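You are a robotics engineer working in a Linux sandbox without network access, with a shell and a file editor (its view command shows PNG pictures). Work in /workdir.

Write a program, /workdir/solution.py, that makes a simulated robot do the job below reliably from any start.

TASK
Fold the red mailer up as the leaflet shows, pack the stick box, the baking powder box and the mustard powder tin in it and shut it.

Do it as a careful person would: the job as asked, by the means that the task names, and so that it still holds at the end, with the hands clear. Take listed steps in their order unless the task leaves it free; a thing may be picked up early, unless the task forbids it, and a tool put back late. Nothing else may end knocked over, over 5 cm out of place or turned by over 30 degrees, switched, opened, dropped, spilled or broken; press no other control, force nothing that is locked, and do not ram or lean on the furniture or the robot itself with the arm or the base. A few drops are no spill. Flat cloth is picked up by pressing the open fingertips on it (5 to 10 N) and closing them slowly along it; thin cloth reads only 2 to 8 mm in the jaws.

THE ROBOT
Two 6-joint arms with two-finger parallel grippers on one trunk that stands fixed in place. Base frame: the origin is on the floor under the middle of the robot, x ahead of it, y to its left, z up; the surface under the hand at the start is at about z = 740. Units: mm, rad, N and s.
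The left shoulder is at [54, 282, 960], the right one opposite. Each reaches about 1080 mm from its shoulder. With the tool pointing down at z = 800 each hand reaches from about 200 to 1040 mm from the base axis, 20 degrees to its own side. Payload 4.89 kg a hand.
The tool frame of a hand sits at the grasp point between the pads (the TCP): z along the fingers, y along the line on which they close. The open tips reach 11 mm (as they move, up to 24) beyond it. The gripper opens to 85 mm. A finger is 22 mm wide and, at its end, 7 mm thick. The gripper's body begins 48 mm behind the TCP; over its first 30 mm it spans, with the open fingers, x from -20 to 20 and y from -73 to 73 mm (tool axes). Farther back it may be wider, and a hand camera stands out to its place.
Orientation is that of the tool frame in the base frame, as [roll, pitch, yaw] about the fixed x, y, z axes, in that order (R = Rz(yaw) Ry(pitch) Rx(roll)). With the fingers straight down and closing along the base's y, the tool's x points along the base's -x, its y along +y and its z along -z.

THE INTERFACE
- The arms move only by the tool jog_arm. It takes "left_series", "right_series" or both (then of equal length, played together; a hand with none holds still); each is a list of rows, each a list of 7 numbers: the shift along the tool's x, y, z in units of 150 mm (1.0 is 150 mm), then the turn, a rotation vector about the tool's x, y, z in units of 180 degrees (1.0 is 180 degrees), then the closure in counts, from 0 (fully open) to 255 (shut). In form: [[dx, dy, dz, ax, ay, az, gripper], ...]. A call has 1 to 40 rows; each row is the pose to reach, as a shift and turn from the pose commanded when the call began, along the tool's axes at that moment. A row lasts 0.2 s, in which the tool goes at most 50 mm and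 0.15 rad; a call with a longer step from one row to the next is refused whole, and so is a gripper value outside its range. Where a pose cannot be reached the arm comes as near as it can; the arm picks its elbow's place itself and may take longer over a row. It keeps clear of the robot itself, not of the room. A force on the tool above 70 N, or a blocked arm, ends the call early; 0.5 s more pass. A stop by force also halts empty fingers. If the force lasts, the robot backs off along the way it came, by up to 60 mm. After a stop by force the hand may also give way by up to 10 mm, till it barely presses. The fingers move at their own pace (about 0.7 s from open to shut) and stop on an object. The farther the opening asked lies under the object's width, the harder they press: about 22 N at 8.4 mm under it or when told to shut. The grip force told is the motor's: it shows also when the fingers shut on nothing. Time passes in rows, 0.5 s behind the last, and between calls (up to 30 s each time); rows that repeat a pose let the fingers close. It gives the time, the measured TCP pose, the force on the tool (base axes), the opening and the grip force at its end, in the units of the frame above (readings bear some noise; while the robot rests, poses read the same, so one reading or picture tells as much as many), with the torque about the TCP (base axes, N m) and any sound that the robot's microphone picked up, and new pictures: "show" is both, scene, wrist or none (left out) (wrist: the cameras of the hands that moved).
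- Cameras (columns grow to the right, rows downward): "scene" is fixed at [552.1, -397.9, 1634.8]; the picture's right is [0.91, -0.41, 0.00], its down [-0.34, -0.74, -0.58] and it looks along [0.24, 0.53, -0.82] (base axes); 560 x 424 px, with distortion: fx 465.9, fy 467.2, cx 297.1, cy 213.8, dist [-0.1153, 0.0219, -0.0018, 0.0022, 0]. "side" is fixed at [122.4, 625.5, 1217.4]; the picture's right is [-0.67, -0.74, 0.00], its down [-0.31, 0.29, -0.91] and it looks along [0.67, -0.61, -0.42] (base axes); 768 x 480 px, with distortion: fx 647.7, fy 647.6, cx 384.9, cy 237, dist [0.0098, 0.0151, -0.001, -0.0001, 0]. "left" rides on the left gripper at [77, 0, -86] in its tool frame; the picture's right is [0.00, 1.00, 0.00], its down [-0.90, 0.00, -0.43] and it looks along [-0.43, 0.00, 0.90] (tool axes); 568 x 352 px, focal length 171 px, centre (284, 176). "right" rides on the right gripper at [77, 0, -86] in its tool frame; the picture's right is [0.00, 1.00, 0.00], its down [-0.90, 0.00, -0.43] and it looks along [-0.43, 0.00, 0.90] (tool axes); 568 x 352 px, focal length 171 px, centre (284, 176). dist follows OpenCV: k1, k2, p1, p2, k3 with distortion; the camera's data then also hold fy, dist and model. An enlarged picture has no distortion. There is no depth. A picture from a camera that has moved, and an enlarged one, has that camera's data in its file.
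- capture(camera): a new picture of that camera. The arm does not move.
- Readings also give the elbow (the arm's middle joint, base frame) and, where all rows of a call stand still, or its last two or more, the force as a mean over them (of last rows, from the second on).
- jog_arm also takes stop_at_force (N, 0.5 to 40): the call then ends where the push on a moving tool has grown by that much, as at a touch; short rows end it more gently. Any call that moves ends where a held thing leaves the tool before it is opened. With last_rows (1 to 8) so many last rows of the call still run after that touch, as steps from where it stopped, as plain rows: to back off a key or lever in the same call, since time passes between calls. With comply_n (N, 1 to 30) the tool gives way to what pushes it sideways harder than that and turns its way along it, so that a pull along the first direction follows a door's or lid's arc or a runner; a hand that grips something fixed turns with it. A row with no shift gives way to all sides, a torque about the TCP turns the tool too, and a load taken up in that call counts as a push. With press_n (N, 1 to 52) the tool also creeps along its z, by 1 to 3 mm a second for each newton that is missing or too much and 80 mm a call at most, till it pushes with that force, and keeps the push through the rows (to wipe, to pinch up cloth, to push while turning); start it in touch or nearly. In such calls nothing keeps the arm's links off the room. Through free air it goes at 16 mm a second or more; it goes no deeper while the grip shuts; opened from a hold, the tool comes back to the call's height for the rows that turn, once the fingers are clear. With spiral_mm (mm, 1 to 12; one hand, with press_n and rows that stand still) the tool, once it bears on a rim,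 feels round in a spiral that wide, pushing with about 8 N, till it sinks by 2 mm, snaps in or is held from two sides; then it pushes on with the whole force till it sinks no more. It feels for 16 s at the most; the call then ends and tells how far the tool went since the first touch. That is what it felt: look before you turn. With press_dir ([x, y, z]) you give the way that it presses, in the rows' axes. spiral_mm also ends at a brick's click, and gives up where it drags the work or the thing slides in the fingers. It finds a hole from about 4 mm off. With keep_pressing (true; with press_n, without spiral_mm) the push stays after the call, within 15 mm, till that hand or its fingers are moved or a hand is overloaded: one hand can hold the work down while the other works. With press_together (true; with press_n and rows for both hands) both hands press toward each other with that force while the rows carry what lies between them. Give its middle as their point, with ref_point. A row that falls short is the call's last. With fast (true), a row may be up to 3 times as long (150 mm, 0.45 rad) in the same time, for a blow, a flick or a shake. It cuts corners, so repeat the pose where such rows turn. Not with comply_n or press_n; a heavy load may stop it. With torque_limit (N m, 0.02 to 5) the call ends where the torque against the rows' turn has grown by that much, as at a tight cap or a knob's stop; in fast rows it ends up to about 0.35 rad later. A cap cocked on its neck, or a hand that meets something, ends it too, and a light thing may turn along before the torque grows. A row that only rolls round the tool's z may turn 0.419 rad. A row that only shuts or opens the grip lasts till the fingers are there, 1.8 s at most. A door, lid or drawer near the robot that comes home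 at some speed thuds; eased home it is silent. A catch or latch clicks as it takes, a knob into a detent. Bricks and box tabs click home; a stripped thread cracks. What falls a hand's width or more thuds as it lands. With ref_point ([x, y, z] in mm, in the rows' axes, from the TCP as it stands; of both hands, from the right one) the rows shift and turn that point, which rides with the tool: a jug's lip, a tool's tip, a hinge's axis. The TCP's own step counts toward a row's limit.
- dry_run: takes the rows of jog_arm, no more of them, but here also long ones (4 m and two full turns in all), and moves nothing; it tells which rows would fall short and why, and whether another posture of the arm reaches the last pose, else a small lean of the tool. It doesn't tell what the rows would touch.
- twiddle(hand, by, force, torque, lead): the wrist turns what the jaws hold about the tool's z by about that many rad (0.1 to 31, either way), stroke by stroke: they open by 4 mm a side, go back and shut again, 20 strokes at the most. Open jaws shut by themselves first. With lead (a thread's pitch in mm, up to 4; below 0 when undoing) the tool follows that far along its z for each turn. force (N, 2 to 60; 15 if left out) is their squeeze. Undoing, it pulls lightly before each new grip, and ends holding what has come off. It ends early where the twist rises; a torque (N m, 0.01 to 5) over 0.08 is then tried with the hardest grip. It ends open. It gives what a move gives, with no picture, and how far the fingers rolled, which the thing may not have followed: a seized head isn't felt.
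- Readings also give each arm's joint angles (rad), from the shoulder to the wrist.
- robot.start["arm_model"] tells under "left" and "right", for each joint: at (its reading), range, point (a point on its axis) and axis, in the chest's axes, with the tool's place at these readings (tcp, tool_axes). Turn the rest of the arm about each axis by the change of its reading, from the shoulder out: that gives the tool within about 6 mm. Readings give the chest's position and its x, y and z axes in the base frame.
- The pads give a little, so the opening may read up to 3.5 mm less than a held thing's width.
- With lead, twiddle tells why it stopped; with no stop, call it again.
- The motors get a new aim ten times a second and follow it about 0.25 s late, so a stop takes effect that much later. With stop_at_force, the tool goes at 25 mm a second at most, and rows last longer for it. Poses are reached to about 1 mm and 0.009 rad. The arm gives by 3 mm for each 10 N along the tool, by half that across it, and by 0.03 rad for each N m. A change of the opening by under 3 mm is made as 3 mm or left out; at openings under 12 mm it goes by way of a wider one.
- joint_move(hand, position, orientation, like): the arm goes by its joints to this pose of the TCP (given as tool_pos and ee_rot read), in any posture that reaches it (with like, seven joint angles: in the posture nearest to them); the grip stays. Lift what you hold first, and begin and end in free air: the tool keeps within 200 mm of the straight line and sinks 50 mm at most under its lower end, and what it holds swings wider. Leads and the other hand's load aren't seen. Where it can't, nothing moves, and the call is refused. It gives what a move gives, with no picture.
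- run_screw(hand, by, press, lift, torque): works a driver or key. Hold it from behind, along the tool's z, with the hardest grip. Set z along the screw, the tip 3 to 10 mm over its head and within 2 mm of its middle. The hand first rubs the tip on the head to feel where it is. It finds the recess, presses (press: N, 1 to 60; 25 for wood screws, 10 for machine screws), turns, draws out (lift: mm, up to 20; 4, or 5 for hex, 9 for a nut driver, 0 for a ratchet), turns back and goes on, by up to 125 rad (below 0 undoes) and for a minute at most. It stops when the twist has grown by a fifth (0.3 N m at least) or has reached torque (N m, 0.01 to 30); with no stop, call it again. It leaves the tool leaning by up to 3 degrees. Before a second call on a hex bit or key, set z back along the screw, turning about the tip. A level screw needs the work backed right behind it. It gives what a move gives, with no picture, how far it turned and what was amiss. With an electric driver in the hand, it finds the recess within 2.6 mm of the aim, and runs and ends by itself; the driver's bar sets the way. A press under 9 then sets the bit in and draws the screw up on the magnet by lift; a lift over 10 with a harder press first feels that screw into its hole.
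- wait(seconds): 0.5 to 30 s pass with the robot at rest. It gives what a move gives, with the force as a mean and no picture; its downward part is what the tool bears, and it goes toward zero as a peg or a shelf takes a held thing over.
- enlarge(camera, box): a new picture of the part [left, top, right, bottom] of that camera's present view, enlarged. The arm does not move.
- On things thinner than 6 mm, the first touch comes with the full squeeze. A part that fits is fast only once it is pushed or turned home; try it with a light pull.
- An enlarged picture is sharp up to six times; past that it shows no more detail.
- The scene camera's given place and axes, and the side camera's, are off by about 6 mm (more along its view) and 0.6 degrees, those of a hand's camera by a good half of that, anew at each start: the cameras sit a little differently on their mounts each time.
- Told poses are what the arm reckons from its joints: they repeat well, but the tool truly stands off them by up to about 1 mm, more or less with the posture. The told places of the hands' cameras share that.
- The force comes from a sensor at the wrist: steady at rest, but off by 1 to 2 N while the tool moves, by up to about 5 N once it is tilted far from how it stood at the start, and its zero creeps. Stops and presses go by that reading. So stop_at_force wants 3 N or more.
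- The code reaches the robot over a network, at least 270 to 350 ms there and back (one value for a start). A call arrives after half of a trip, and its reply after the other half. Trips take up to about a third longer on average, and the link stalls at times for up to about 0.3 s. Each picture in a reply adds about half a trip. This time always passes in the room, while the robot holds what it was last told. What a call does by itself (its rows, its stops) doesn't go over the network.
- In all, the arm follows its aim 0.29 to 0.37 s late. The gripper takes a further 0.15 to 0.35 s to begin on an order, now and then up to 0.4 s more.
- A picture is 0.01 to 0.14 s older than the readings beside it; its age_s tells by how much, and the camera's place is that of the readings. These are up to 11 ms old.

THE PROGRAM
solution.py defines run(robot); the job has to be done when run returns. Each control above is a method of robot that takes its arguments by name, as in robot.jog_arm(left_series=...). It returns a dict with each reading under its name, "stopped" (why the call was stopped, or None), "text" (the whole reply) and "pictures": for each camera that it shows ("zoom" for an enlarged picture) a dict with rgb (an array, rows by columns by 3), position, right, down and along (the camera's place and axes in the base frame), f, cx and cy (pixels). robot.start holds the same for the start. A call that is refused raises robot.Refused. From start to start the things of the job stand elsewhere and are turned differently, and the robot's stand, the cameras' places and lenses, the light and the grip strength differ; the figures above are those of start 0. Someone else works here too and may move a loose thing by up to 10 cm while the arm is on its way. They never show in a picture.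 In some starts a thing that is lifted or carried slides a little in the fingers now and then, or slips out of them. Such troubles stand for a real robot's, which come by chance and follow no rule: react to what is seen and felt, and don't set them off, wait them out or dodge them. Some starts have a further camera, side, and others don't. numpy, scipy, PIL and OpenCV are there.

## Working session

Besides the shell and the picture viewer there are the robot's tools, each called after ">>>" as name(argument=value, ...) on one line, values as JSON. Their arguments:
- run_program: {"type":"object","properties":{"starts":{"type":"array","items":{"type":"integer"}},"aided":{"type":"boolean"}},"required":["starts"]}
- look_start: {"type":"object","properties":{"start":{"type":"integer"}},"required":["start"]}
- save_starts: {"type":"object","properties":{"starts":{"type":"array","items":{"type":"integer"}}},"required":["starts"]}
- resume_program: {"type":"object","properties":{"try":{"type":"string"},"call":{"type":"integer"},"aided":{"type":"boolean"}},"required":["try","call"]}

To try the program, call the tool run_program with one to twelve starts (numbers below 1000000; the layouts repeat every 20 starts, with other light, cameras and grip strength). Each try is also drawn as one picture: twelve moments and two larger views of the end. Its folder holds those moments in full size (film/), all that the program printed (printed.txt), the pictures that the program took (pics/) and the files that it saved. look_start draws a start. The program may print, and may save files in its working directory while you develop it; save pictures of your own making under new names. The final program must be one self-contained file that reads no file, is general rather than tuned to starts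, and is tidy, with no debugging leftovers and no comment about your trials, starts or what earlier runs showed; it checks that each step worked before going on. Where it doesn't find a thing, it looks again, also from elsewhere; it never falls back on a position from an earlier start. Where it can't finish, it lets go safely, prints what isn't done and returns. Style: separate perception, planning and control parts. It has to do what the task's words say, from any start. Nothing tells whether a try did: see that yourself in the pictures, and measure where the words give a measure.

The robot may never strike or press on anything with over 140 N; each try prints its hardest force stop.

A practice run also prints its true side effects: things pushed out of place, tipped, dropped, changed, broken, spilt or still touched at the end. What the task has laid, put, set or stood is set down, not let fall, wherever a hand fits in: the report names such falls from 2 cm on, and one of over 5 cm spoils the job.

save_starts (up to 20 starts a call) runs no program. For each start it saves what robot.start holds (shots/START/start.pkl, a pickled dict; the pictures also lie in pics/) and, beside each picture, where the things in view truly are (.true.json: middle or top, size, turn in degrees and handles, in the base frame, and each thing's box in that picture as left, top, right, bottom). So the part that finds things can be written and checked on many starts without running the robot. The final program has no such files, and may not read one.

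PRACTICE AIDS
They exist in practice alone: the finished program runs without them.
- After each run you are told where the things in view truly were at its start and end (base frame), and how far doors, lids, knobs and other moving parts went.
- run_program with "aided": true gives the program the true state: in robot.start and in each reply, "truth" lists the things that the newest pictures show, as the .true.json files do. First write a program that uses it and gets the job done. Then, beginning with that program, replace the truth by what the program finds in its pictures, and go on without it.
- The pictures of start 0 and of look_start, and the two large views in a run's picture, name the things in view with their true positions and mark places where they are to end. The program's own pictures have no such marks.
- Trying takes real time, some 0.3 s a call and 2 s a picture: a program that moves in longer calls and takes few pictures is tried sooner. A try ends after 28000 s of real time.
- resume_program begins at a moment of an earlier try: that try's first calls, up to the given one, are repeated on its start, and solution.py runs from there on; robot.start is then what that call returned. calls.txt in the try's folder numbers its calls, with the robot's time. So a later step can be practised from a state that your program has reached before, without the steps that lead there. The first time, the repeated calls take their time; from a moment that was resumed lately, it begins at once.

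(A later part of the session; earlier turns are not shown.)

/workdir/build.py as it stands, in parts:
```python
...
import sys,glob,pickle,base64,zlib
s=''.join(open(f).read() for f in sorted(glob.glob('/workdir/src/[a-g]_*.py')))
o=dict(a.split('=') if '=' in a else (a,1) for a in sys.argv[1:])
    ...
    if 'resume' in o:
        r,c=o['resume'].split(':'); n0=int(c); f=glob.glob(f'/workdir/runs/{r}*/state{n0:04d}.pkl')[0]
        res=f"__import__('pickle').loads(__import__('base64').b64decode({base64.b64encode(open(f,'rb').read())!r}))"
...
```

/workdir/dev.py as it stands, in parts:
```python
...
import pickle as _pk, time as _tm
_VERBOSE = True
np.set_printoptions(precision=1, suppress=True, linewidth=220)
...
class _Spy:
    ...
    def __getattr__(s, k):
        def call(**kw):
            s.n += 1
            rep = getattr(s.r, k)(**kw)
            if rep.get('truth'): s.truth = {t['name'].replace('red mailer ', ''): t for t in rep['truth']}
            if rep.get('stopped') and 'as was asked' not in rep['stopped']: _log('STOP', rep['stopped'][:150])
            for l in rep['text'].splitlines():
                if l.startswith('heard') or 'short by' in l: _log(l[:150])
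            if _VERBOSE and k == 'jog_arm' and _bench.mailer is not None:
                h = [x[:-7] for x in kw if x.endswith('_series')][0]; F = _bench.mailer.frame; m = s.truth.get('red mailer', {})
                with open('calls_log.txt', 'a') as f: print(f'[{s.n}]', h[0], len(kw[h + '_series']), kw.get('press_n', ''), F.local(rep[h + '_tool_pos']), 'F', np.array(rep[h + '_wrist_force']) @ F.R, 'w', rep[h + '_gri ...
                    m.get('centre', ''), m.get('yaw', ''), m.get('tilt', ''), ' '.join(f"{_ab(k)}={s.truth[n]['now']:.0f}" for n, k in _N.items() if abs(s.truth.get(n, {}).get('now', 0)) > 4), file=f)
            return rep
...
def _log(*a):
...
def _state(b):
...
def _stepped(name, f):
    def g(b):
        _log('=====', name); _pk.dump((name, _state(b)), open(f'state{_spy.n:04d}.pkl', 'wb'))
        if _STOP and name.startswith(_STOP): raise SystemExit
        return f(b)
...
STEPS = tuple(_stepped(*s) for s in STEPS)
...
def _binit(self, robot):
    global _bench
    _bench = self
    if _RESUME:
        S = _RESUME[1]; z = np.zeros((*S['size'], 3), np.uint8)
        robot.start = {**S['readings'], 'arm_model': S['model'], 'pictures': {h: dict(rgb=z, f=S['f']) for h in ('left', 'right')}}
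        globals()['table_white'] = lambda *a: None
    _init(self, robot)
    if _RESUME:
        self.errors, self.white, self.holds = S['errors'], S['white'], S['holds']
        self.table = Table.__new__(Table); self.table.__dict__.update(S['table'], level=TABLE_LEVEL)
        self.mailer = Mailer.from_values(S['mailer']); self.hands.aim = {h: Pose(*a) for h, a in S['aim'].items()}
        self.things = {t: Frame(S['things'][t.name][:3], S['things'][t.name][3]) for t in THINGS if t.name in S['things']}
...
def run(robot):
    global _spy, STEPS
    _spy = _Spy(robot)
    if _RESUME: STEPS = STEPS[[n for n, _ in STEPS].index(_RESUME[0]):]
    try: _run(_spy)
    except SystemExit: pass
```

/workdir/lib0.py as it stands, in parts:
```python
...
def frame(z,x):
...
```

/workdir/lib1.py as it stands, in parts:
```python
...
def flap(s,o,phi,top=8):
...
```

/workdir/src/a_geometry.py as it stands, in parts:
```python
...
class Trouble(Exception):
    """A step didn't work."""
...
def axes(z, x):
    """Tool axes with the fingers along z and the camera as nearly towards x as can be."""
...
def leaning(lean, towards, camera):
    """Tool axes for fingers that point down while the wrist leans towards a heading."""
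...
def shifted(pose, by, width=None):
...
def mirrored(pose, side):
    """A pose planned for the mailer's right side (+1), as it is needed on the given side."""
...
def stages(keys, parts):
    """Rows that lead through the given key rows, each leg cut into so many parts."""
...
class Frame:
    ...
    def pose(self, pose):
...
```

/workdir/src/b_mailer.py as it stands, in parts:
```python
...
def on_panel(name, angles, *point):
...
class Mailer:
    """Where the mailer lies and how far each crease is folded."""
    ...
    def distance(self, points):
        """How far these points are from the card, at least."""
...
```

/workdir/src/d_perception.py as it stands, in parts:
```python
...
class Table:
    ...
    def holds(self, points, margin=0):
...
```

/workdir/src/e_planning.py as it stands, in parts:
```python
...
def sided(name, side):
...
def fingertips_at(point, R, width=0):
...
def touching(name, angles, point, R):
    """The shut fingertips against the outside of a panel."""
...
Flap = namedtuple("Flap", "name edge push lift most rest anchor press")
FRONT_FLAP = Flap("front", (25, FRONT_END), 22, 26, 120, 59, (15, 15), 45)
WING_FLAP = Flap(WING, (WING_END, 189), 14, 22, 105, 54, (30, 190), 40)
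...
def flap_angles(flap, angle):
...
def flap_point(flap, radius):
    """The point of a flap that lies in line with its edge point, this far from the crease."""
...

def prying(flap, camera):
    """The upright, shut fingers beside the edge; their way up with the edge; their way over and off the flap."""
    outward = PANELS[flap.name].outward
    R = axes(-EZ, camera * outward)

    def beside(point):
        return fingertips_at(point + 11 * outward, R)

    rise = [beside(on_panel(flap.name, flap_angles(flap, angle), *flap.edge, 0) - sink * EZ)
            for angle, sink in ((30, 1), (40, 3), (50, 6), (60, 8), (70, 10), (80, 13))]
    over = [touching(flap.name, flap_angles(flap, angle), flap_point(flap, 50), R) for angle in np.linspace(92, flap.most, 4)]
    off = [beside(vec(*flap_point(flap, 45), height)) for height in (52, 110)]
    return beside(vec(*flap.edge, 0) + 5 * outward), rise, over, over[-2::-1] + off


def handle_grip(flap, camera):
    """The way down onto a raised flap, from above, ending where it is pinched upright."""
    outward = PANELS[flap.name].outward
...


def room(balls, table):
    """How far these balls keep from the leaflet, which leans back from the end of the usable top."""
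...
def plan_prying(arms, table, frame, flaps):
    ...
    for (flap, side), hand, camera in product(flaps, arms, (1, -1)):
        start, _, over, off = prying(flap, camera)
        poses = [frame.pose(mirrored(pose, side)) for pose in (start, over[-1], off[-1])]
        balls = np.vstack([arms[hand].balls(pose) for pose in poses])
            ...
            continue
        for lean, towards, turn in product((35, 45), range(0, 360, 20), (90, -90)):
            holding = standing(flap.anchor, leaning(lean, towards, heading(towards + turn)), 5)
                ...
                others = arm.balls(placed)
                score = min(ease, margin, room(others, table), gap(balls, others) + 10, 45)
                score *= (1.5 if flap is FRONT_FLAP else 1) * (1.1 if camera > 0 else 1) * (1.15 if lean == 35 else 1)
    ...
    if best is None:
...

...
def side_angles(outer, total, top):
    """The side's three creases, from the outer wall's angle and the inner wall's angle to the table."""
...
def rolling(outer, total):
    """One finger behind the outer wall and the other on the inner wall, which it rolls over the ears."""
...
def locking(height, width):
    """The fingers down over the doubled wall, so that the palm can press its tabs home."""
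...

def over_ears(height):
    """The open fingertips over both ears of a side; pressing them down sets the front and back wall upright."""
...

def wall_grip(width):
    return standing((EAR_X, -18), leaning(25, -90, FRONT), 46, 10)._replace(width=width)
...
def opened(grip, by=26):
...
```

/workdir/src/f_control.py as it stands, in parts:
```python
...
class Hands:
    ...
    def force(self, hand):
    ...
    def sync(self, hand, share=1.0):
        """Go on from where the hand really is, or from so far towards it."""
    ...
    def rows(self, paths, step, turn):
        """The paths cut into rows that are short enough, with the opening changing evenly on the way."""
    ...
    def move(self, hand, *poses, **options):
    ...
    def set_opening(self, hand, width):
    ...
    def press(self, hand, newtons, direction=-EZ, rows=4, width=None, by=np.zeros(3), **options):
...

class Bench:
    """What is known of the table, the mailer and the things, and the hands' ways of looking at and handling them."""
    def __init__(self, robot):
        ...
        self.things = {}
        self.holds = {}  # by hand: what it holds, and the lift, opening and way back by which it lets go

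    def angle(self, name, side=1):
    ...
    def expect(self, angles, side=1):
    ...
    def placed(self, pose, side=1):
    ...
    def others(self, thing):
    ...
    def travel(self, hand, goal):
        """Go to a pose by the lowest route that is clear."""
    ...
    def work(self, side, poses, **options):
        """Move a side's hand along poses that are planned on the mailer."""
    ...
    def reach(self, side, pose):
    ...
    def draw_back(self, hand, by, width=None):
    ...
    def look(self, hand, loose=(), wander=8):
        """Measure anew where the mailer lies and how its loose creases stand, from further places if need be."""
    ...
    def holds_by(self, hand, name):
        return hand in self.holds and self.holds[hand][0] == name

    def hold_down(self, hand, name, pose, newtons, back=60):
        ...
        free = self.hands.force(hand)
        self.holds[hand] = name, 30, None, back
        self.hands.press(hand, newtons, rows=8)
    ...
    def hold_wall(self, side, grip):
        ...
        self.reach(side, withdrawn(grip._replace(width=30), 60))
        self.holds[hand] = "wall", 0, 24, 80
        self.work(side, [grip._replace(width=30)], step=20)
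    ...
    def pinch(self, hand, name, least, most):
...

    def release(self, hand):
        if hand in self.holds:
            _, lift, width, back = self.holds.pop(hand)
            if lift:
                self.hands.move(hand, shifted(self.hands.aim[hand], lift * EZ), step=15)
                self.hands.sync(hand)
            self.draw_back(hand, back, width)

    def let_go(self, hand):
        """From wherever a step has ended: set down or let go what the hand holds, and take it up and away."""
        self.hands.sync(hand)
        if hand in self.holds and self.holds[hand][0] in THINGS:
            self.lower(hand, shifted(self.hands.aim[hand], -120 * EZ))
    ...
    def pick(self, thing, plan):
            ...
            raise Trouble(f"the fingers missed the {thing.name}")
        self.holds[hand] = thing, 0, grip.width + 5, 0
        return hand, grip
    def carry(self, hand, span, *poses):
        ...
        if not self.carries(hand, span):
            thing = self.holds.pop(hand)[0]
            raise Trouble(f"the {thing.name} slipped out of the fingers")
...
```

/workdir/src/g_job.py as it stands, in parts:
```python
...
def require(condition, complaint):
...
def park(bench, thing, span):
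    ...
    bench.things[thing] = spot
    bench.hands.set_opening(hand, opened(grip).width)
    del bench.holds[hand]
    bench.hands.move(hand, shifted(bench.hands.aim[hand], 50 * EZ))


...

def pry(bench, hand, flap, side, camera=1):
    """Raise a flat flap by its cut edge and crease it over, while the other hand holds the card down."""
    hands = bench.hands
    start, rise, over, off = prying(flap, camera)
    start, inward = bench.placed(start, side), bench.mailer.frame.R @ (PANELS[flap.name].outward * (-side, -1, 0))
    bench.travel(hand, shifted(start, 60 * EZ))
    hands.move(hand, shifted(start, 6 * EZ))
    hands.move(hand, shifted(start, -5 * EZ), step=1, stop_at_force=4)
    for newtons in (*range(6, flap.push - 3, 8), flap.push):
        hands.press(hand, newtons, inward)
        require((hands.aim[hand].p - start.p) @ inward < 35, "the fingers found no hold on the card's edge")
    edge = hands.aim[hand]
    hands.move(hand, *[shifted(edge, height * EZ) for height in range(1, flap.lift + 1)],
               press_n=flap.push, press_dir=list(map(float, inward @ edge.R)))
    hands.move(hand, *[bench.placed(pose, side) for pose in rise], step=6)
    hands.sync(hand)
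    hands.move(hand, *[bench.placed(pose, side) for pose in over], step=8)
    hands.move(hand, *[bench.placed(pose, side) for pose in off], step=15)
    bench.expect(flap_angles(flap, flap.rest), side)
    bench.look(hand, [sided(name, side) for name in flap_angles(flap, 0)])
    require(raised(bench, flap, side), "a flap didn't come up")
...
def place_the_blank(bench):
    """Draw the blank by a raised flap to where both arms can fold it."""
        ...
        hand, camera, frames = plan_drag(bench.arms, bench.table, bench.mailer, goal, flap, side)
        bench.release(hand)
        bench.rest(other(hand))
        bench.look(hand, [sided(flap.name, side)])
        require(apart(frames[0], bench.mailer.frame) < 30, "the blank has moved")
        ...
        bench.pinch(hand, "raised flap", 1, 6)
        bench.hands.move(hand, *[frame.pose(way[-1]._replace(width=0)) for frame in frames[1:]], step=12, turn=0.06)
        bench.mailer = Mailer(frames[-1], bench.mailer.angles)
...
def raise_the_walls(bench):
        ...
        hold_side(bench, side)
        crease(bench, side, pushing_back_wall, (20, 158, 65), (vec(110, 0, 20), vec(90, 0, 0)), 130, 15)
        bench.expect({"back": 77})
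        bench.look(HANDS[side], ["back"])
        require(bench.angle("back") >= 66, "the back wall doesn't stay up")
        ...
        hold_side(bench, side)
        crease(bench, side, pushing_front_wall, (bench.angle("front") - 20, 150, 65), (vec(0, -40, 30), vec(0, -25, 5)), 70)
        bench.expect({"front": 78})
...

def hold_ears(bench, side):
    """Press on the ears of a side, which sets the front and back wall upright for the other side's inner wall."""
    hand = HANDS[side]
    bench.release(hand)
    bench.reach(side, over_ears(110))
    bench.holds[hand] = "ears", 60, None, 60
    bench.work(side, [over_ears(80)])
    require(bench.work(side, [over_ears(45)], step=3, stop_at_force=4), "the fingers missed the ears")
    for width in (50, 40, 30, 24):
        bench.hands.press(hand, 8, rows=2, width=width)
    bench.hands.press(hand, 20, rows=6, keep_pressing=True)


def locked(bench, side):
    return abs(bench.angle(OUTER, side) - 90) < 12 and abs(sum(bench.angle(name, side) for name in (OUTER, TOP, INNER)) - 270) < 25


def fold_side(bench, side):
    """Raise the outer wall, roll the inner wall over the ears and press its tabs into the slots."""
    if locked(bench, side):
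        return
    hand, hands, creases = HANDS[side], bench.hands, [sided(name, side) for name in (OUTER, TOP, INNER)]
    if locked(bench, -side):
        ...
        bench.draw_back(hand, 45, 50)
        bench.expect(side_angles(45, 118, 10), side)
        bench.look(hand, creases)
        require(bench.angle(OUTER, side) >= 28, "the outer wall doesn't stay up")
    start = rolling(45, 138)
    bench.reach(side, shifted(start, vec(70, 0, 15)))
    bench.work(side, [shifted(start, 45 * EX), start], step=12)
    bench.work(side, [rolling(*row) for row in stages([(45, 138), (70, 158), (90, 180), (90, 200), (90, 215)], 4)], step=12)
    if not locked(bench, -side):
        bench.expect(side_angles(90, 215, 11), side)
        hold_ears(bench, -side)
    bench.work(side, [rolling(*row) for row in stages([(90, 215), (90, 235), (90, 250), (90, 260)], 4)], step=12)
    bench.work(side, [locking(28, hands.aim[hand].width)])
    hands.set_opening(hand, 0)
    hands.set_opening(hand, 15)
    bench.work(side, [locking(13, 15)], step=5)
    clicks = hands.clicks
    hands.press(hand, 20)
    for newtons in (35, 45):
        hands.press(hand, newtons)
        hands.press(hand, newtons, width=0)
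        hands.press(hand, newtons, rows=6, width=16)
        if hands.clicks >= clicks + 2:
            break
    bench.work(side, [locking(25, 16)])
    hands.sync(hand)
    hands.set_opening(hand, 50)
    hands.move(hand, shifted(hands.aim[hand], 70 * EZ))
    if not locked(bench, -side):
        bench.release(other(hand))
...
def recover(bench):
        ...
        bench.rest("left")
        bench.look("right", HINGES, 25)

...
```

View /tmp/v.png

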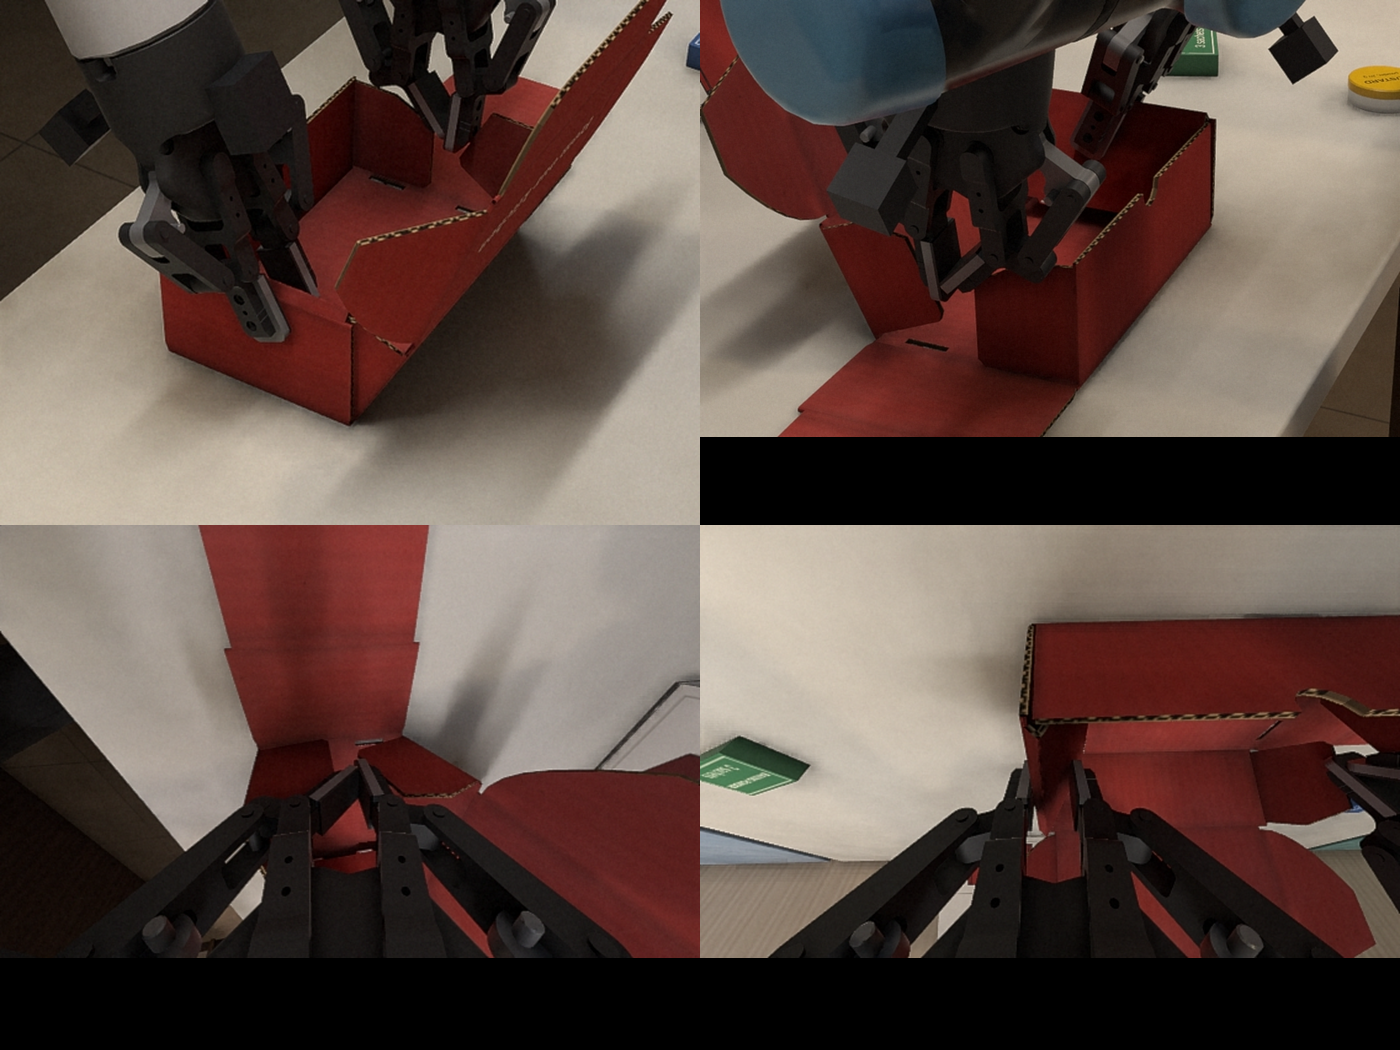

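```bash
cd /workdir; cat > ed.py <<'E'
def sub(f,a,b):
    f='/workdir/src/'+{'a':'a_geometry','b':'b_mailer','c':'c_arm','d':'d_perception','e':'e_planning','f':'f_control','g':'g_job'}[f]+'.py'
    s=open(f).read(); assert s.count(a)==1,(f,a,s.count(a)); open(f,'w').write(s.replace(a,b))
def between(f,a,b,new):
    f='/workdir/src/'+{'a':'a_geometry','b':'b_mailer','c':'c_arm','d':'d_perception','e':'e_planning','f':'f_control','g':'g_job'}[f]+'.py'
    s=open(f).read(); assert s.count(a)==1,(f,a,s.count(a)); i=s.index(a); j=s.index(b,i+1) if b else len(s); open(f,'w').write(s[:i]+new+s[j:])
E
python3 - <<'E'
from ed import *
between('e','def over_ears(','def wall_grip','''def on_ears(front, back):
    """The open fingertips on both ears of a side, with the front and back wall at these angles."""
    angles = {"front": front, "back": back, FRONT_EAR: 86, BACK_EAR: 86}
    a, b = on_panel(FRONT_EAR, angles, 139, -110.5, CARD / 2), on_panel(BACK_EAR, angles, 129, 116, CARD / 2)
    return fingertips_at((a + b) / 2, leaning(14, -45, EX), min(b[1] - a[1] - 5, MAX_OPENING))


''')
between('g','def hold_ears(','def locked','''def hold_ears(bench, side):
    """Press on the ears of a side, which sets the front and back wall upright for the other side's inner wall."""
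    hand, hands = HANDS[side], bench.hands
    for _ in range(3):
        bench.release(hand)
        bench.look(hand, ["front", "back"])
        poses = [on_ears(*walls) for walls in np.linspace((bench.angle("front"), bench.angle("back")), (90, 90), 5)]
        bench.reach(side, shifted(poses[0], 45 * EZ))
        bench.holds[hand] = Hold("ears", None, 60, 60)
        bench.work(side, [shifted(poses[0], 14 * EZ)])
        bench.work(side, [shifted(poses[0], -16 * EZ)], step=3, stop_at_force=4)
        for a, b in zip(poses, poses[1:]):
            hands.press(hand, 8, rows=2, width=b.width, by=(bench.placed(b, side).p - bench.placed(a, side).p) * (1, 1, 0))
        hands.press(hand, 20, rows=6, keep_pressing=True)
        if abs(hands.aim[hand].p[2] - bench.placed(poses[-1], side).p[2] + 3) < 6:
            return
    raise Trouble("the fingers find no hold on the ears")


''')
sub('g','''        bench.expect(side_angles(45, 118, 10), side)
        bench.look(hand, creases)''','''        bench.expect(side_angles(38, 87, 6), side)
        bench.look(hand, creases)''')
sub('g','[sided(name, side) for name in (OUTER, TOP, INNER)]','[sided(name, side) for name in (OUTER, INNER)]')
between('g','''    start = rolling(45, 138)''','''    if not locked(bench, -side):
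        bench.release(other''','''    start = rolling(45, 138)
    bench.reach(side, shifted(start, vec(70, 0, 15)))
    bench.work(side, [shifted(start, 45 * EX), start], step=12)
    bench.holds[hand] = Hold("rolled wall", 55, 80, 0)
    bench.work(side, [rolling(*row) for row in stages([(45, 138), (70, 158), (90, 180), (90, 200), (90, 215)], 4)], step=12)
    bench.expect({**side_angles(90, 213, 7), FRONT_EAR: 90, BACK_EAR: 90}, side)
    if not locked(bench, -side):
        hold_ears(bench, -side)
    bench.work(side, [rolling(*row) for row in stages([(90, 215), (90, 235), (90, 250), (90, 260)], 4)], step=12)
    bench.work(side, [locking(28, hands.aim[hand].width)])
    bench.pinch(hand, "doubled wall", 6, 14)
    hands.set_opening(hand, 15)
    bench.work(side, [locking(13, 15)], step=5)
    clicks = hands.clicks
    hands.press(hand, 20)
    for newtons in (35, 45):
        hands.press(hand, newtons)
        hands.press(hand, newtons, width=0)
        hands.press(hand, newtons, rows=6, width=16)
        if hands.clicks >= clicks + 2:
            break
    hands.move(hand, shifted(hands.aim[hand], 10 * EZ))
    hands.sync(hand)
    bench.release(hand)
''')
sub('g','''    bench.look(hand, [sided(name, side) for name in flap_angles(flap, 0)])''','''    bench.look(hand, [sided(flap.name, side)])''')
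sub('g','''bench.look("right", HINGES, 25)''','''bench.look("right", [name for name in HINGES if name not in (TOP, sided(TOP, -1))], 25)''')
sub('g','(20, 158, 65)','(20, 165, 65)')
sub('g','- 20, 150, 65)','- 20, 160, 65)')
sub('g','''        bench.look(HANDS[side], ["back"])''','''        bench.look(HANDS[side], ["back", "front", sided(WING, side)])''')
sub('g','''        bench.hands.move(hand, *[frame.pose(way[-1]._replace(width=0)) for frame in frames[1:]], step=12, turn=0.06)''',
'''        eased = shifted(way[-1], EZ * np.clip(0.3 * bench.hands.force(hand)[2], 0, 4), 0)
        bench.hands.move(hand, *[frame.pose(eased) for frame in frames], step=12, turn=0.06)''')
sub('e','''                score = min(ease, margin, room(others, table), gap(balls, others) + 10, 45)''','''                high = others[others[:, 2] > table.level + 35]
                score = min(ease, margin, room(others, table), gap(balls, others) + 10, 45,
                            20 + 3 * (bent.distance(high[:, :3]) - high[:, 3]).min())''')
sub('e','''        for lean, towards, turn in product((35, 45)''','''        bent = Mailer(frame, {sided(flap.name, side): flap.most})
        for lean, towards, turn in product((35, 45)''')
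sub('f','''class Bench:''','''Hold = namedtuple("Hold", "name width lift back")  # what a hand holds, and the opening and way by which it lets go


class Bench:''')
sub('f','''self.holds = {}  # by hand: what it holds, and the lift, opening and way back by which it lets go''','self.holds = {}')
sub('f','self.holds[hand][0] == name','self.holds[hand].name == name')
sub('f','self.holds[hand] = name, 30, None, back','self.holds[hand] = Hold(name, None, 30, back)')
sub('f','self.holds[hand] = "wall", 0, 24, 80','self.holds[hand] = Hold("wall", 24, 0, 80)')
sub('f','self.holds[hand] = thing, 0, grip.width + 5, 0','self.holds[hand] = Hold(thing, grip.width + 5, 60, 0)')
sub('f','self.holds.pop(hand)[0]','self.holds.pop(hand).name')
sub('f','self.holds[hand][0] in THINGS','self.holds[hand].name in THINGS')
between('f','    def release(self','    def let_go','''    def release(self, hand):
        if hand in self.holds:
            hold = self.holds.pop(hand)
            if hold.width:
                self.hands.set_opening(hand, hold.width)
            if hold.lift:
                self.hands.move(hand, shifted(self.hands.aim[hand], hold.lift * EZ), step=15)
                self.hands.sync(hand)
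            if hold.back:
                self.draw_back(hand, hold.back)

''')
sub('g','''    bench.hands.set_opening(hand, opened(grip).width)
    del bench.holds[hand]
    bench.hands.move(hand, shifted(bench.hands.aim[hand], 50 * EZ))
''','''    bench.release(hand)
''')
E
sed -i "s/self.errors, self.white, self.holds = S\['errors'\], S\['white'\], S\['holds'\]/self.errors, self.white, self.holds = S['errors'], S['white'], {h: Hold(*v) for h, v in S['holds'].items()}/" dev.py
python3 t6.py 2>/dev/null| cut -d'|' -f2- | tr '\n' ';'; python3 build.py resume=048:64 "stop=pack"
```

```text
 front -1 right 1 | left 1 n5 e0 1.6s; front 1 left 1 | left 1 n4 e0 2.0s; front 1 right 1 | left -1 n31 e0 1.8s; front 1 right 1 | left 1 n5 e0 1.9s; front 1 right 1 | left 1 n9 e0 1.6s; front 1 left 1 | left 1 n32 e0 2.2s; front -1 right 1 | left 1 n4 e0 1.3s; front -1 right 1 | left 1 n8 e0 1.4s; front 1 right 1 | left -1 n10 e0 1.7s; front 1 right 1 | left 1 n6 e0 1.8s; front -1 right 1 | left 1 n8 e0 1.6s; front -1 right 1 | left 1 n23 e0 2.0s; front 1 right 1 | left 1 n9 e0 1.4s; front 1 right 1 | left 1 n6 e0 1.7s; ('wing', 1) 1 left 1 | right 1 n32 e0 1.6s; front 1 left 1 | left 1 n14 e0 1.7s; front -1 right 1 | left 1 n15 e0 2.3s; front 1 left 1 | left 1 n10 e0 1.6s; front -1 right 1 | left 1 n8 e0 1.9s; front 1 left 1 | left 1 n6 e0 1.5s;
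```

>>> resume_program(try="048_start3", call=64, aided=true)

```text
start 3: the program ran to its end; ended at 183 s after 15 calls; force stops 1, the hardest at 70 N; side effects: gift box is still touched; gift box front is still touched; picture: runs/051_start3/film.png
truly, at the start (base frame, mm): red mailer middle [589.0, -41.0, 741.0], turned -79.0 degrees; stick box middle [727.0, 240.0, 749.0], turned 179.0 degrees; red mailer inside top [593.0, -40.0, 743.0], turned -79.0 degrees; baking powder box middle [676.0, -363.0, 749.0], turned -67.0 degrees; mustard powder tin middle [510.0, -275.0, 749.0], turned 58.0 degrees; red mailer right inner wall middle [627.0, -243.0, 741.0], turned to 0.0 degrees (shut 90.0, open 0.0); red mailer left inner wall middle [550.0, 160.0, 741.0], turned to 0.0 degrees (shut 90.0, open 0.0); red mailer right front ear middle [524.0, -176.0, 741.0], turned to -0.0 degrees (shut 90.0, open 0.0); red mailer left back ear middle [653.0, 94.0, 741.0], turned to 0.0 degrees (shut 90.0, open 0.0); red mailer right wall top middle [621.0, -207.0, 741.0], turned to 0.0 degrees (shut 90.0, open 0.0); red mailer left wall top middle [557.0, 125.0, 741.0], turned to 0.0 degrees (shut 90.0, open 0.0); red mailer left lid wing middle [743.0, 102.0, 741.0], turned to 0.0 degrees (shut 90.0, open 0.0); red mailer left outer wall middle [564.0, 89.0, 741.0], turned to -0.0 degrees (shut 90.0, open 0.0); red mailer right outer wall middle [614.0, -171.0, 741.0], turned to -0.0 degrees (shut 90.0, open 0.0); red mailer left front ear middle [479.0, 60.0, 741.0], turned to -0.0 degrees (shut 90.0, open 0.0); red mailer right back ear middle [698.0, -142.0, 741.0], turned to 0.0 degrees (shut 90.0, open 0.0)
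truly, at the end (base frame, mm): red mailer middle [593.0, -40.0, 742.0], turned -79.0 degrees; stick box middle [735.0, 326.0, 749.0], turned 180.0 degrees; red mailer inside top [597.0, -39.0, 744.0], turned -79.0 degrees; baking powder box middle [676.0, -363.0, 749.0], turned -67.0 degrees; mustard powder tin middle [515.0, -342.0, 749.0], turned 43.0 degrees; red mailer front wall middle [529.0, -53.0, 774.0], turned to 72.8 degrees (shut 90.0, open 0.0); red mailer back wall middle [682.0, -23.0, 741.0], turned to 0.6 degrees (shut 90.0, open 0.0); red mailer right front ear middle [552.0, -170.0, 773.0], turned to 0.0 degrees (shut 90.0, open 0.0); red mailer right outer wall middle [619.0, -170.0, 742.0], turned to 0.1 degrees (shut 90.0, open 0.0); red mailer right back ear middle [703.0, -141.0, 742.0], turned to 0.0 degrees (shut 90.0, open 0.0); red mailer left back ear middle [657.0, 95.0, 742.0], turned to 0.0 degrees (shut 90.0, open 0.0); red mailer left outer wall middle [568.0, 90.0, 742.0], turned to 0.1 degrees (shut 90.0, open 0.0); red mailer lid middle [768.0, -6.0, 742.0], turned to 0.0 degrees (shut 90.0, open 0.0); red mailer left front ear middle [506.0, 65.0, 773.0], turned to 0.0 degrees (shut 90.0, open 0.0); red mailer right wall top middle [626.0, -206.0, 742.0], turned to -0.0 degrees (shut 90.0, open 0.0); red mailer right lid wing middle [790.0, -115.0, 742.0], turned to 0.0 degrees (shut 90.0, open 0.0)
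truly, parts that move: red mailer right inner wall turns from 90 (shut) to 0 (open) degrees: 0 at the start, 0 to 0 on the way, 0 at the end; red mailer left inner wall turns from 90 (shut) to 0 (open) degrees: 0 at the start, 0 to 0 on the way, 0 at the end; red mailer right front ear turns from 90 (shut) to 0 (open) degrees: -0 at the start, -0 to -0 on the way, 0 at the end; red mailer left back ear turns from 90 (shut) to 0 (open) degrees: 0 at the start, 0 to 0 on the way, 0 at the end; red mailer right wall top turns from 90 (shut) to 0 (open) degrees: 0 at the start, 0 to 0 on the way, -0 at the end; red mailer left wall top turns from 90 (shut) to 0 (open) degrees: 0 at the start, 0 to 0 on the way, 0 at the end; red mailer left lid wing turns from 90 (shut) to 0 (open) degrees: 0 at the start, 0 to 0 on the way, 0 at the end; red mailer left outer wall turns from 90 (shut) to 0 (open) degrees: -0 at the start, -0 to 0.1 on the way, 0.1 at the end
draw the blank to the middle: stopped in row 12 (right hand): the force on the tool passed its limit at 70 N (the readings are from after the stop); the commanded pose is now the measured one
```

```bash
cd /workdir; cat runs/051_start3/log.txt | cut -c1-150; cat runs/051_start3/calls_log.txt | cut -c1-200; cat runs/020_start3/printed.txt | cut -c1-120
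```

```text
[64] ===== draw the blank to the middle
[65] > hold_down left front 45
[71] LOOK r sup 0.87 mis 0.000 0.4s at [589.  -41.  -79.2] err [-0.  -0.  -0.2] tilt 0 
[71] > pry right front 1 1
[79] STOP stopped in row 12 (right hand): the force on the tool passed its limit at 70 N (the readings are from after the stop); the commanded pose is
[79] TROUBLE pry stopped in row 12 (right hand): the force on the tool passed its limit at 70 N (the readings are from after the stop); the commanded 
[79] > recover
[65] r 10  [ 406.2 -218.9  339.8] F [-0.2  0.   0.1] w 77.2 [589.0, -41.0, 741.0] -79.0 0 
[66] l 18  [ 7.2 63.6 77.8] F [0.1 0.7 0. ] w 0.0 [589.0, -41.0, 741.0] -79.0 0 
[67] l 2  [12.9 29.7 28.5] F [ 0.1  0.6 -0.4] w 0.0 [589.0, -41.0, 741.0] -79.0 0 
[68] l 8 45 [12.5 29.8 24. ] F [-6.9 -9.7 45.2] w 0.0 [589.0, -41.0, 741.0] -79.0 0 
[69] l 5 45 [12.3 29.7 24.1] F [-0.4 -2.5 44.9] w 0.0 [589.0, -41.0, 741.0] -79.0 0 
[70] r 10  [155.4 -23.3 252.9] F [-0.2  0.   0.8] w 83.6 [589.0, -41.0, 741.0] -79.0 0 
[72] r 10  [  25.1 -138.9   84.8] F [-0.5  0.3  0.6] w 0.0 [589.0, -41.0, 741.0] -79.0 0 
[73] r 2  [  24.6 -138.8   30.7] F [-0.5  0.5  0.8] w 0.0 [589.0, -41.0, 741.0] -79.0 0 
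[74] r 11  [  24.9 -139.    23.9] F [-0.5  0.1  3.4] w 0.0 [589.0, -41.0, 741.0] -79.0 0 
[75] r 4 6 [  25.1 -134.9   24. ] F [-0.9 -0.8  2. ] w 0.0 [589.0, -41.0, 741.0] -79.0 0 
[76] r 4 14 [  24.9 -134.    24.1] F [  0.7 -13.7   5.7] w 0.0 [589.0, -41.0, 741.0] -79.0 0 
[77] r 4 22 [  24.9 -133.1   24.1] F [  1.1 -19.9   7.6] w 0.0 [590.0, -41.0, 741.0] -79.0 0 
[78] r 26 22 [  25.1 -126.1   48.6] F [  1.4 -20.    2.9] w 0.0 [592.0, -40.0, 741.0] -79.0 0 fr=21
[79] r 12  [ 24.6 -83.8  85.8] F [-0.4 -2.  -1.1] w 0.0 [593.0, -40.0, 742.0] -79.0 0 fr=73
start F [-0.  -0.2  0.2] ([589.0, -41.0, 741.0], -79.0, 0) 
hold F [-0.8 -3.9 44.4]  
press F [  0.7 -19.6   7.3] ([590.0, -41.0, 741.0], -79.0, 0) 
[0.2 0.7 0.1]
lift F [  1.5 -19.5   3.2] ([591.0, -41.0, 741.0], -79.0, 0) front=22
[ 0.4  6.6 25.5]
50 F [  2.9 -18.   14.2]  front=49
80 F [-0.2 -3.   2.4]  front=83
120 F [-0.5 -2.7  1.3]  front=118
rel F [-0.4 -0.1  0.2]  front=59
near F [ 0.3 -1.1 -0.4]  front=84
pinch F [-1.4  3.4  0.3]  front=89
3.2
free F [-0.2 -0.4  2.1] ([589.0, -42.0, 741.0], -79.0, 0) front=90
moved F [ 0.1 -0.6  2.4] ([600.0, 0.0, 741.0], -90.0, 0) front=90
open F [-0.5  0.4 -0.1] ([604.0, 0.0, 742.0], -90.0, 0) front=59
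end F [-0.8  0.2  0.4]  
```

```bash
cd /workdir; python3 - <<'E'
s=open('dev.py').read()
s=s.replace('''            s.n += 1
''','''            with open('states.pkl', 'ab') as f: _pk.dump((s.n, _now[0], _state(_bench)), f)
            s.n += 1
''').replace("_VERBOSE = True","_VERBOSE = True; _now = [None]")
s=s.replace("""_log('=====', name); _pk.dump((name, _state(b)), open(f'state{_spy.n:04d}.pkl', 'wb'))""","""_log('=====', name); _now[0] = name""")
s=s.replace("""    if _RESUME: STEPS = STEPS[[n for n, _ in STEPS].index(_RESUME[0]):]
""","""    if _RESUME: STEPS = STEPS[[n for n, _ in STEPS].index(_RESUME[0]):]
    if 'experiment' in globals():
        b = Bench(_spy); _now[0] = _RESUME and _RESUME[0]
        try: experiment(b)
        except Trouble as e: print('TROUBLE', e)
        return
""")
open('dev.py','w').write(s)
s=open('build.py').read()
a=s.index("        r,c=o['resume']"); b=s.index('    s+=f"\\n_STOP')
s=s[:a]+'''        r,c=o['resume'].split(':'); n0=int(c); f=open(glob.glob(f'/workdir/runs/{r}*/states.pkl')[0],'rb')
        while True:
            n,name,S=pickle.load(f)
            if n==n0: break
        res=f"__import__('pickle').loads(__import__('base64').b64decode({base64.b64encode(pickle.dumps((name,S)))!r}))"
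'''+s[b:]
open('build.py','w').write(s)
# convert the old state
import pickle,os
name,S=pickle.load(open('runs/048_start3/state0064.pkl','rb')); S['readings']=S['readings']
pickle.dump((64,name,S),open('runs/048_start3/states.pkl','wb'))
E
cat > x.py <<'E'
def experiment(bench):
    real=bench.hands.move
    def move(hand,*poses,**o):
        if o.get('step')==6:
            for row in bench.hands.rows({hand:poses},6,.14): real(hand,row[hand])
            raise Trouble('end')
        return real(hand,*poses,**o)
    bench.hands.move=move
    place_the_blank(bench)
E
python3 build.py resume=048:64 extra=x.py
```

```text
(no output)
```

>>> resume_program(try="048_start3", call=64, aided=true)

```text
start 3: the program ran to its end; ended at 195 s after 26 calls; force stops 0; side effects: gift box is still touched; gift box front is still touched; picture: runs/052_start3/film.png
truly, at the start (base frame, mm): red mailer middle [589.0, -41.0, 741.0], turned -79.0 degrees; stick box middle [727.0, 240.0, 749.0], turned 179.0 degrees; red mailer inside top [593.0, -40.0, 743.0], turned -79.0 degrees; baking powder box middle [676.0, -363.0, 749.0], turned -67.0 degrees; mustard powder tin middle [510.0, -275.0, 749.0], turned 58.0 degrees; red mailer right inner wall middle [627.0, -243.0, 741.0], turned to 0.0 degrees (shut 90.0, open 0.0); red mailer left inner wall middle [550.0, 160.0, 741.0], turned to 0.0 degrees (shut 90.0, open 0.0); red mailer right front ear middle [524.0, -176.0, 741.0], turned to -0.0 degrees (shut 90.0, open 0.0); red mailer left back ear middle [653.0, 94.0, 741.0], turned to 0.0 degrees (shut 90.0, open 0.0); red mailer right wall top middle [621.0, -207.0, 741.0], turned to 0.0 degrees (shut 90.0, open 0.0); red mailer left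 wall top middle [557.0, 125.0, 741.0], turned to 0.0 degrees (shut 90.0, open 0.0); red mailer left lid wing middle [743.0, 102.0, 741.0], turned to 0.0 degrees (shut 90.0, open 0.0); red mailer left outer wall middle [564.0, 89.0, 741.0], turned to -0.0 degrees (shut 90.0, open 0.0); red mailer right outer wall middle [614.0, -171.0, 741.0], turned to -0.0 degrees (shut 90.0, open 0.0); red mailer left front ear middle [479.0, 60.0, 741.0], turned to -0.0 degrees (shut 90.0, open 0.0); red mailer right back ear middle [698.0, -142.0, 741.0], turned to 0.0 degrees (shut 90.0, open 0.0)
truly, at the end (base frame, mm): red mailer middle [592.0, -40.0, 741.0], turned -79.0 degrees; stick box middle [735.0, 326.0, 749.0], turned 180.0 degrees; red mailer inside top [596.0, -40.0, 743.0], turned -79.0 degrees; baking powder box middle [676.0, -363.0, 749.0], turned -67.0 degrees; mustard powder tin middle [515.0, -342.0, 749.0], turned 43.0 degrees; red mailer front wall middle [532.0, -52.0, 774.0], turned to 81.9 degrees (shut 90.0, open 0.0); red mailer back wall middle [681.0, -23.0, 741.0], turned to 0.0 degrees (shut 90.0, open 0.0); red mailer right front ear middle [555.0, -170.0, 773.0], turned to 0.0 degrees (shut 90.0, open 0.0); red mailer right outer wall middle [617.0, -170.0, 742.0], turned to 0.0 degrees (shut 90.0, open 0.0); red mailer right back ear middle [702.0, -141.0, 742.0], turned to 0.0 degrees (shut 90.0, open 0.0); red mailer left back ear middle [656.0, 94.0, 742.0], turned to 0.0 degrees (shut 90.0, open 0.0); red mailer left outer wall middle [567.0, 89.0, 742.0], turned to 0.0 degrees (shut 90.0, open 0.0); red mailer lid middle [767.0, -6.0, 742.0], turned to -0.0 degrees (shut 90.0, open 0.0); red mailer left front ear middle [509.0, 66.0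, 773.0], turned to 0.0 degrees (shut 90.0, open 0.0); red mailer right wall top middle [624.0, -206.0, 742.0], turned to -0.0 degrees (shut 90.0, open 0.0); red mailer right lid wing middle [789.0, -116.0, 742.0], turned to 0.0 degrees (shut 90.0, open 0.0)
truly, parts that move: red mailer right inner wall turns from 90 (shut) to 0 (open) degrees: 0 at the start, 0 to 0 on the way, 0 at the end; red mailer left inner wall turns from 90 (shut) to 0 (open) degrees: 0 at the start, 0 to 0 on the way, 0 at the end; red mailer right front ear turns from 90 (shut) to 0 (open) degrees: -0 at the start, -0 to -0 on the way, 0 at the end; red mailer left back ear turns from 90 (shut) to 0 (open) degrees: 0 at the start, 0 to 0 on the way, 0 at the end; red mailer right wall top turns from 90 (shut) to 0 (open) degrees: 0 at the start, 0 to 0 on the way, -0 at the end; red mailer left wall top turns from 90 (shut) to 0 (open) degrees: 0 at the start, 0 to 0 on the way, 0 at the end; red mailer left lid wing turns from 90 (shut) to 0 (open) degrees: 0 at the start, 0 to 0 on the way, 0 at the end; red mailer left outer wall turns from 90 (shut) to 0 (open) degrees: -0 at the start, -0 to -0 on the way, 0 at the end
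TROUBLE end
```

```bash
cd /workdir; cat runs/052_start3/calls_log.txt | tail -n +10| cut -c1-200
```

```text
[75] r 4 6 [  24.8 -134.5   24.1] F [-0.7 -0.5  1.8] w 0.0 [589.0, -41.0, 741.0] -79.0 0 
[76] r 4 14 [  24.8 -134.    24.2] F [  1.  -13.7   5.4] w 0.0 [589.0, -41.0, 741.0] -79.0 0 
[77] r 4 22 [  24.6 -132.9   24.1] F [  1.  -19.7   7.2] w 0.0 [590.0, -41.0, 741.0] -79.0 0 
[78] r 26 22 [  25.1 -126.2   48.6] F [  1.6 -19.4   3.4] w 0.0 [592.0, -41.0, 741.0] -79.0 0 fr=22
[79] r 1  [  25.  -124.3   53.7] F [ -0.7 -14.    2.6] w 0.0 [592.0, -41.0, 741.0] -79.0 0 fr=26
[80] r 1  [  25.  -122.6   57.6] F [ -0.1 -10.7   1.7] w 0.0 [592.0, -40.0, 741.0] -79.0 0 fr=30
[81] r 1  [  24.7 -120.1   61.8] F [ -0.2 -12.2   3.2] w 0.0 [592.0, -40.0, 741.0] -79.0 0 fr=34
[82] r 1  [  24.8 -116.9   66.5] F [  0.2 -11.    3.9] w 0.0 [592.0, -40.0, 741.0] -79.0 0 fr=40
[83] r 1  [  24.8 -113.    70.5] F [  1.4 -13.2   7.5] w 0.0 [592.0, -40.0, 741.0] -79.0 0 fr=44
[84] r 1  [  24.7 -109.    74.7] F [  2.1 -13.5   9.6] w 0.0 [592.0, -40.0, 741.0] -79.0 0 fr=49
[85] r 1  [  24.6 -104.4   78.6] F [  1.4 -14.2  13.3] w 0.0 [592.0, -40.0, 741.0] -79.0 0 fr=54
[86] r 1  [ 24.9 -99.2  81.8] F [  1.2 -13.3  15.2] w 0.0 [592.0, -40.0, 741.0] -79.0 0 fr=60
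[87] r 1  [ 24.6 -91.9  82.1] F [-0.8 -3.9  2.1] w 0.0 [592.0, -40.0, 741.0] -79.0 0 fr=67
[88] r 1  [ 24.7 -86.7  81.1] F [-1.5 -4.   2.5] w 0.0 [592.0, -40.0, 741.0] -79.0 0 fr=72
[89] r 1  [ 24.7 -80.5  81.1] F [ 0.5 -3.6  1.9] w 0.0 [592.0, -40.0, 741.0] -79.0 0 fr=77
[90] r 1  [ 24.6 -75.4  81.4] F [-1.6 -3.2  1.5] w 0.0 [592.0, -40.0, 741.0] -79.0 0 fr=82
```

```bash
cd /workdir; python3 - <<'E'
from ed import *
between('e','def prying(','def handle_grip','''def prying(flap, camera):
    """Ways of the upright, shut fingers: up with the flat edge and off it; then under the raised edge, over and away."""
    outward = PANELS[flap.name].outward
    R = axes(-EZ, camera * outward)

    def beside(angle, sink, out=0):
        edge = on_panel(flap.name, flap_angles(flap, angle), *flap.edge, 0)
        return fingertips_at(edge + (11 + out) * outward - min(sink, max(edge[2] - 1.5, 0)) * EZ, R)

    up = [beside(0, 0, 5), beside(30, 1), beside(40, 2), beside(50, 4), beside(50, -3, 6), beside(25, -24, 12)]
    under = [beside(0, -2, 5)] + [beside(angle, sink, -1.5) for angle, sink in ((18, 20), (26, 19), (36, 17), (50, 15), (65, 13), (80, 13))]
    over = [touching(flap.name, flap_angles(flap, angle), flap_point(flap, 50), R) for angle in np.linspace(92, flap.most, 4)]
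    off = [fingertips_at(vec(*flap_point(flap, 45), height) + 11 * outward, R) for height in (52, 110)]
    return up, under + over, over[-2::-1] + off


''')
sub('e','''        start, _, over, off = prying(flap, camera)
        poses = [frame.pose(mirrored(pose, side)) for pose in (start, over[-1], off[-1])]''','''        up, over, off = prying(flap, camera)
        poses = [frame.pose(mirrored(pose, side)) for pose in (up[0], over[-1], off[-1])]''')
between('g','def pry(','    bench.expect(flap_angles','''def pry(bench, hand, flap, side, camera=1):
    """Raise a flat flap by friction on its cut edge and crease it over, while the other hand holds the card down."""
    hands = bench.hands
    (start, *up), over, off = ([bench.placed(pose, side) for pose in way] for way in prying(flap, camera))
    inward = bench.mailer.frame.R @ (PANELS[flap.name].outward * (-side, -1, 0))
    bench.travel(hand, shifted(start, 60 * EZ))
    if bench.angle(flap.name, side) < 14:
        hands.move(hand, shifted(start, 6 * EZ))
        hands.move(hand, shifted(start, -5 * EZ), step=1, stop_at_force=4)
        for newtons in (*range(6, flap.push - 3, 8), flap.push):
            hands.press(hand, newtons, inward)
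            require((hands.aim[hand].p - start.p) @ inward < 35, "the fingers found no hold on the card's edge")
        edge = hands.aim[hand]
        hands.move(hand, *[shifted(edge, height * EZ) for height in range(1, flap.lift + 1)],
                   press_n=flap.push, press_dir=list(map(float, inward @ edge.R)))
        hands.move(hand, *up, step=6)
        hands.sync(hand)
    hands.move(hand, *over, step=6)
    hands.move(hand, *off, step=15)
''')
sub('e','FRONT_FLAP = Flap("front", (25, FRONT_END), 22, 26, 120, 59,','FRONT_FLAP = Flap("front", (25, FRONT_END), 22, 26, 124, 61,')
E
python3 build.py resume=048:64 "stop=pack"
cat > lg.sh <<'E'
#!/bin/sh
# lg.sh RUN [from [to]] : compact log
d=$(ls -d /workdir/runs/$1*|head -1); awk -v a=${2:-0} -v b=${3:-9999} -F'[][]' '$2>=a && $2<=b' $d/${F:-log}.txt | sed 's/ tilt 0 / /; s/(the readings.*//; s/; the commanded.*//' | cut -c1-${W:-210}
E
chmod +x lg.sh
```

```text
(no output)
```

>>> resume_program(try="048_start3", call=64, aided=true)

```text
start 3: the program ran to its end; ended at 485 s after 118 calls; force stops 0; side effects: none; picture: runs/053_start3/film.png
truly, at the start (base frame, mm): red mailer middle [589.0, -41.0, 741.0], turned -79.0 degrees; stick box middle [727.0, 240.0, 749.0], turned 179.0 degrees; red mailer inside top [593.0, -40.0, 743.0], turned -79.0 degrees; baking powder box middle [676.0, -363.0, 749.0], turned -67.0 degrees; mustard powder tin middle [510.0, -275.0, 749.0], turned 58.0 degrees; red mailer right inner wall middle [627.0, -243.0, 741.0], turned to 0.0 degrees (shut 90.0, open 0.0); red mailer left inner wall middle [550.0, 160.0, 741.0], turned to 0.0 degrees (shut 90.0, open 0.0); red mailer right front ear middle [524.0, -176.0, 741.0], turned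 to -0.0 degrees (shut 90.0, open 0.0); red mailer left back ear middle [653.0, 94.0, 741.0], turned to 0.0 degrees (shut 90.0, open 0.0); red mailer right wall top middle [621.0, -207.0, 741.0], turned to 0.0 degrees (shut 90.0, open 0.0); red mailer left wall top middle [557.0, 125.0, 741.0], turned to 0.0 degrees (shut 90.0, open 0.0); red mailer left lid wing middle [743.0, 102.0, 741.0], turned to 0.0 degrees (shut 90.0, open 0.0); red mailer left outer wall middle [564.0, 89.0, 741.0], turned to -0.0 degrees (shut 90.0, open 0.0); red mailer right outer wall middle [614.0, -171.0, 741.0], turned to -0.0 degrees (shut 90.0, open 0.0); red mailer left front ear middle [479.0, 60.0, 741.0], turned to -0.0 degrees (shut 90.0, open 0.0); red mailer right back ear middle [698.0, -142.0, 741.0], turned to 0.0 degrees (shut 90.0, open 0.0)
truly, at the end (base frame, mm): red mailer middle [603.0, -19.0, 741.0], turned -88.0 degrees; stick box middle [735.0, 326.0, 749.0], turned 180.0 degrees; red mailer inside top [607.0, -19.0, 743.0], turned -88.0 degrees; baking powder box middle [676.0, -363.0, 749.0], turned -67.0 degrees; mustard powder tin middle [515.0, -342.0, 749.0], turned 43.0 degrees; red mailer left lid wing middle [682.0, 89.0, 860.0], turned to 40.4 degrees (shut 90.0, open 0.0); red mailer right lid wing middle [704.0, -128.0, 856.0], turned to 0.1 degrees (shut 90.0, open 0.0); red mailer tuck flap middle [721.0, -15.0, 938.0], turned to 0.2 degrees (shut 90.0, open 0.0); red mailer right back ear middle [653.0, -115.0, 781.0], turned to 84.0 degrees (shut 90.0, open 0.0); red mailer right front ear middle [562.0, -117.0, 780.0], turned to 86.1 degrees (shut 90.0, open 0.0); red mailer lid middle [701.0, -16.0, 856.0], turned to 10.8 degrees (shut 90.0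, open 0.0); red mailer left back ear middle [672.0, 103.0, 770.0], turned to -5.9 degrees (shut 90.0, open 0.0); red mailer left front ear middle [531.0, 99.0, 771.0], turned to -4.6 degrees (shut 90.0, open 0.0); red mailer left wall top middle [598.0, 150.0, 742.0], turned to -0.1 degrees (shut 90.0, open 0.0); red mailer left inner wall middle [597.0, 186.0, 742.0], turned to 0.1 degrees (shut 90.0, open 0.0); red mailer right wall top middle [608.0, -188.0, 742.0], turned to -0.5 degrees (shut 90.0, open 0.0)
truly, parts that move: red mailer right inner wall turns from 90 (shut) to 0 (open) degrees: 0 at the start, 0 to 0.8 on the way, 0.5 at the end; red mailer left inner wall turns from 90 (shut) to 0 (open) degrees: 0 at the start, 0 to 0.6 on the way, 0.1 at the end; red mailer right front ear turns from 90 (shut) to 0 (open) degrees: -0 at the start, -11.7 to 164.5 on the way, 86.1 at the end; red mailer left back ear turns from 90 (shut) to 0 (open) degrees: 0 at the start, -16.2 to 0.3 on the way, -5.9 at the end; red mailer right wall top turns from 90 (shut) to 0 (open) degrees: 0 at the start, -0.7 to 0 on the way, -0.5 at the end; red mailer left wall top turns from 90 (shut) to 0 (open) degrees: 0 at the start, -0.6 to 0.1 on the way, -0.1 at the end; red mailer left lid wing turns from 90 (shut) to 0 (open) degrees: 0 at the start, 0 to 105 on the way, 40.4 at the end; red mailer left outer wall turns from 90 (shut) to 0 (open) degrees: -0 at the start, -0 to 0.1 on the way, 0 at the end
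turn in the ears: an ear doesn't stay in
```

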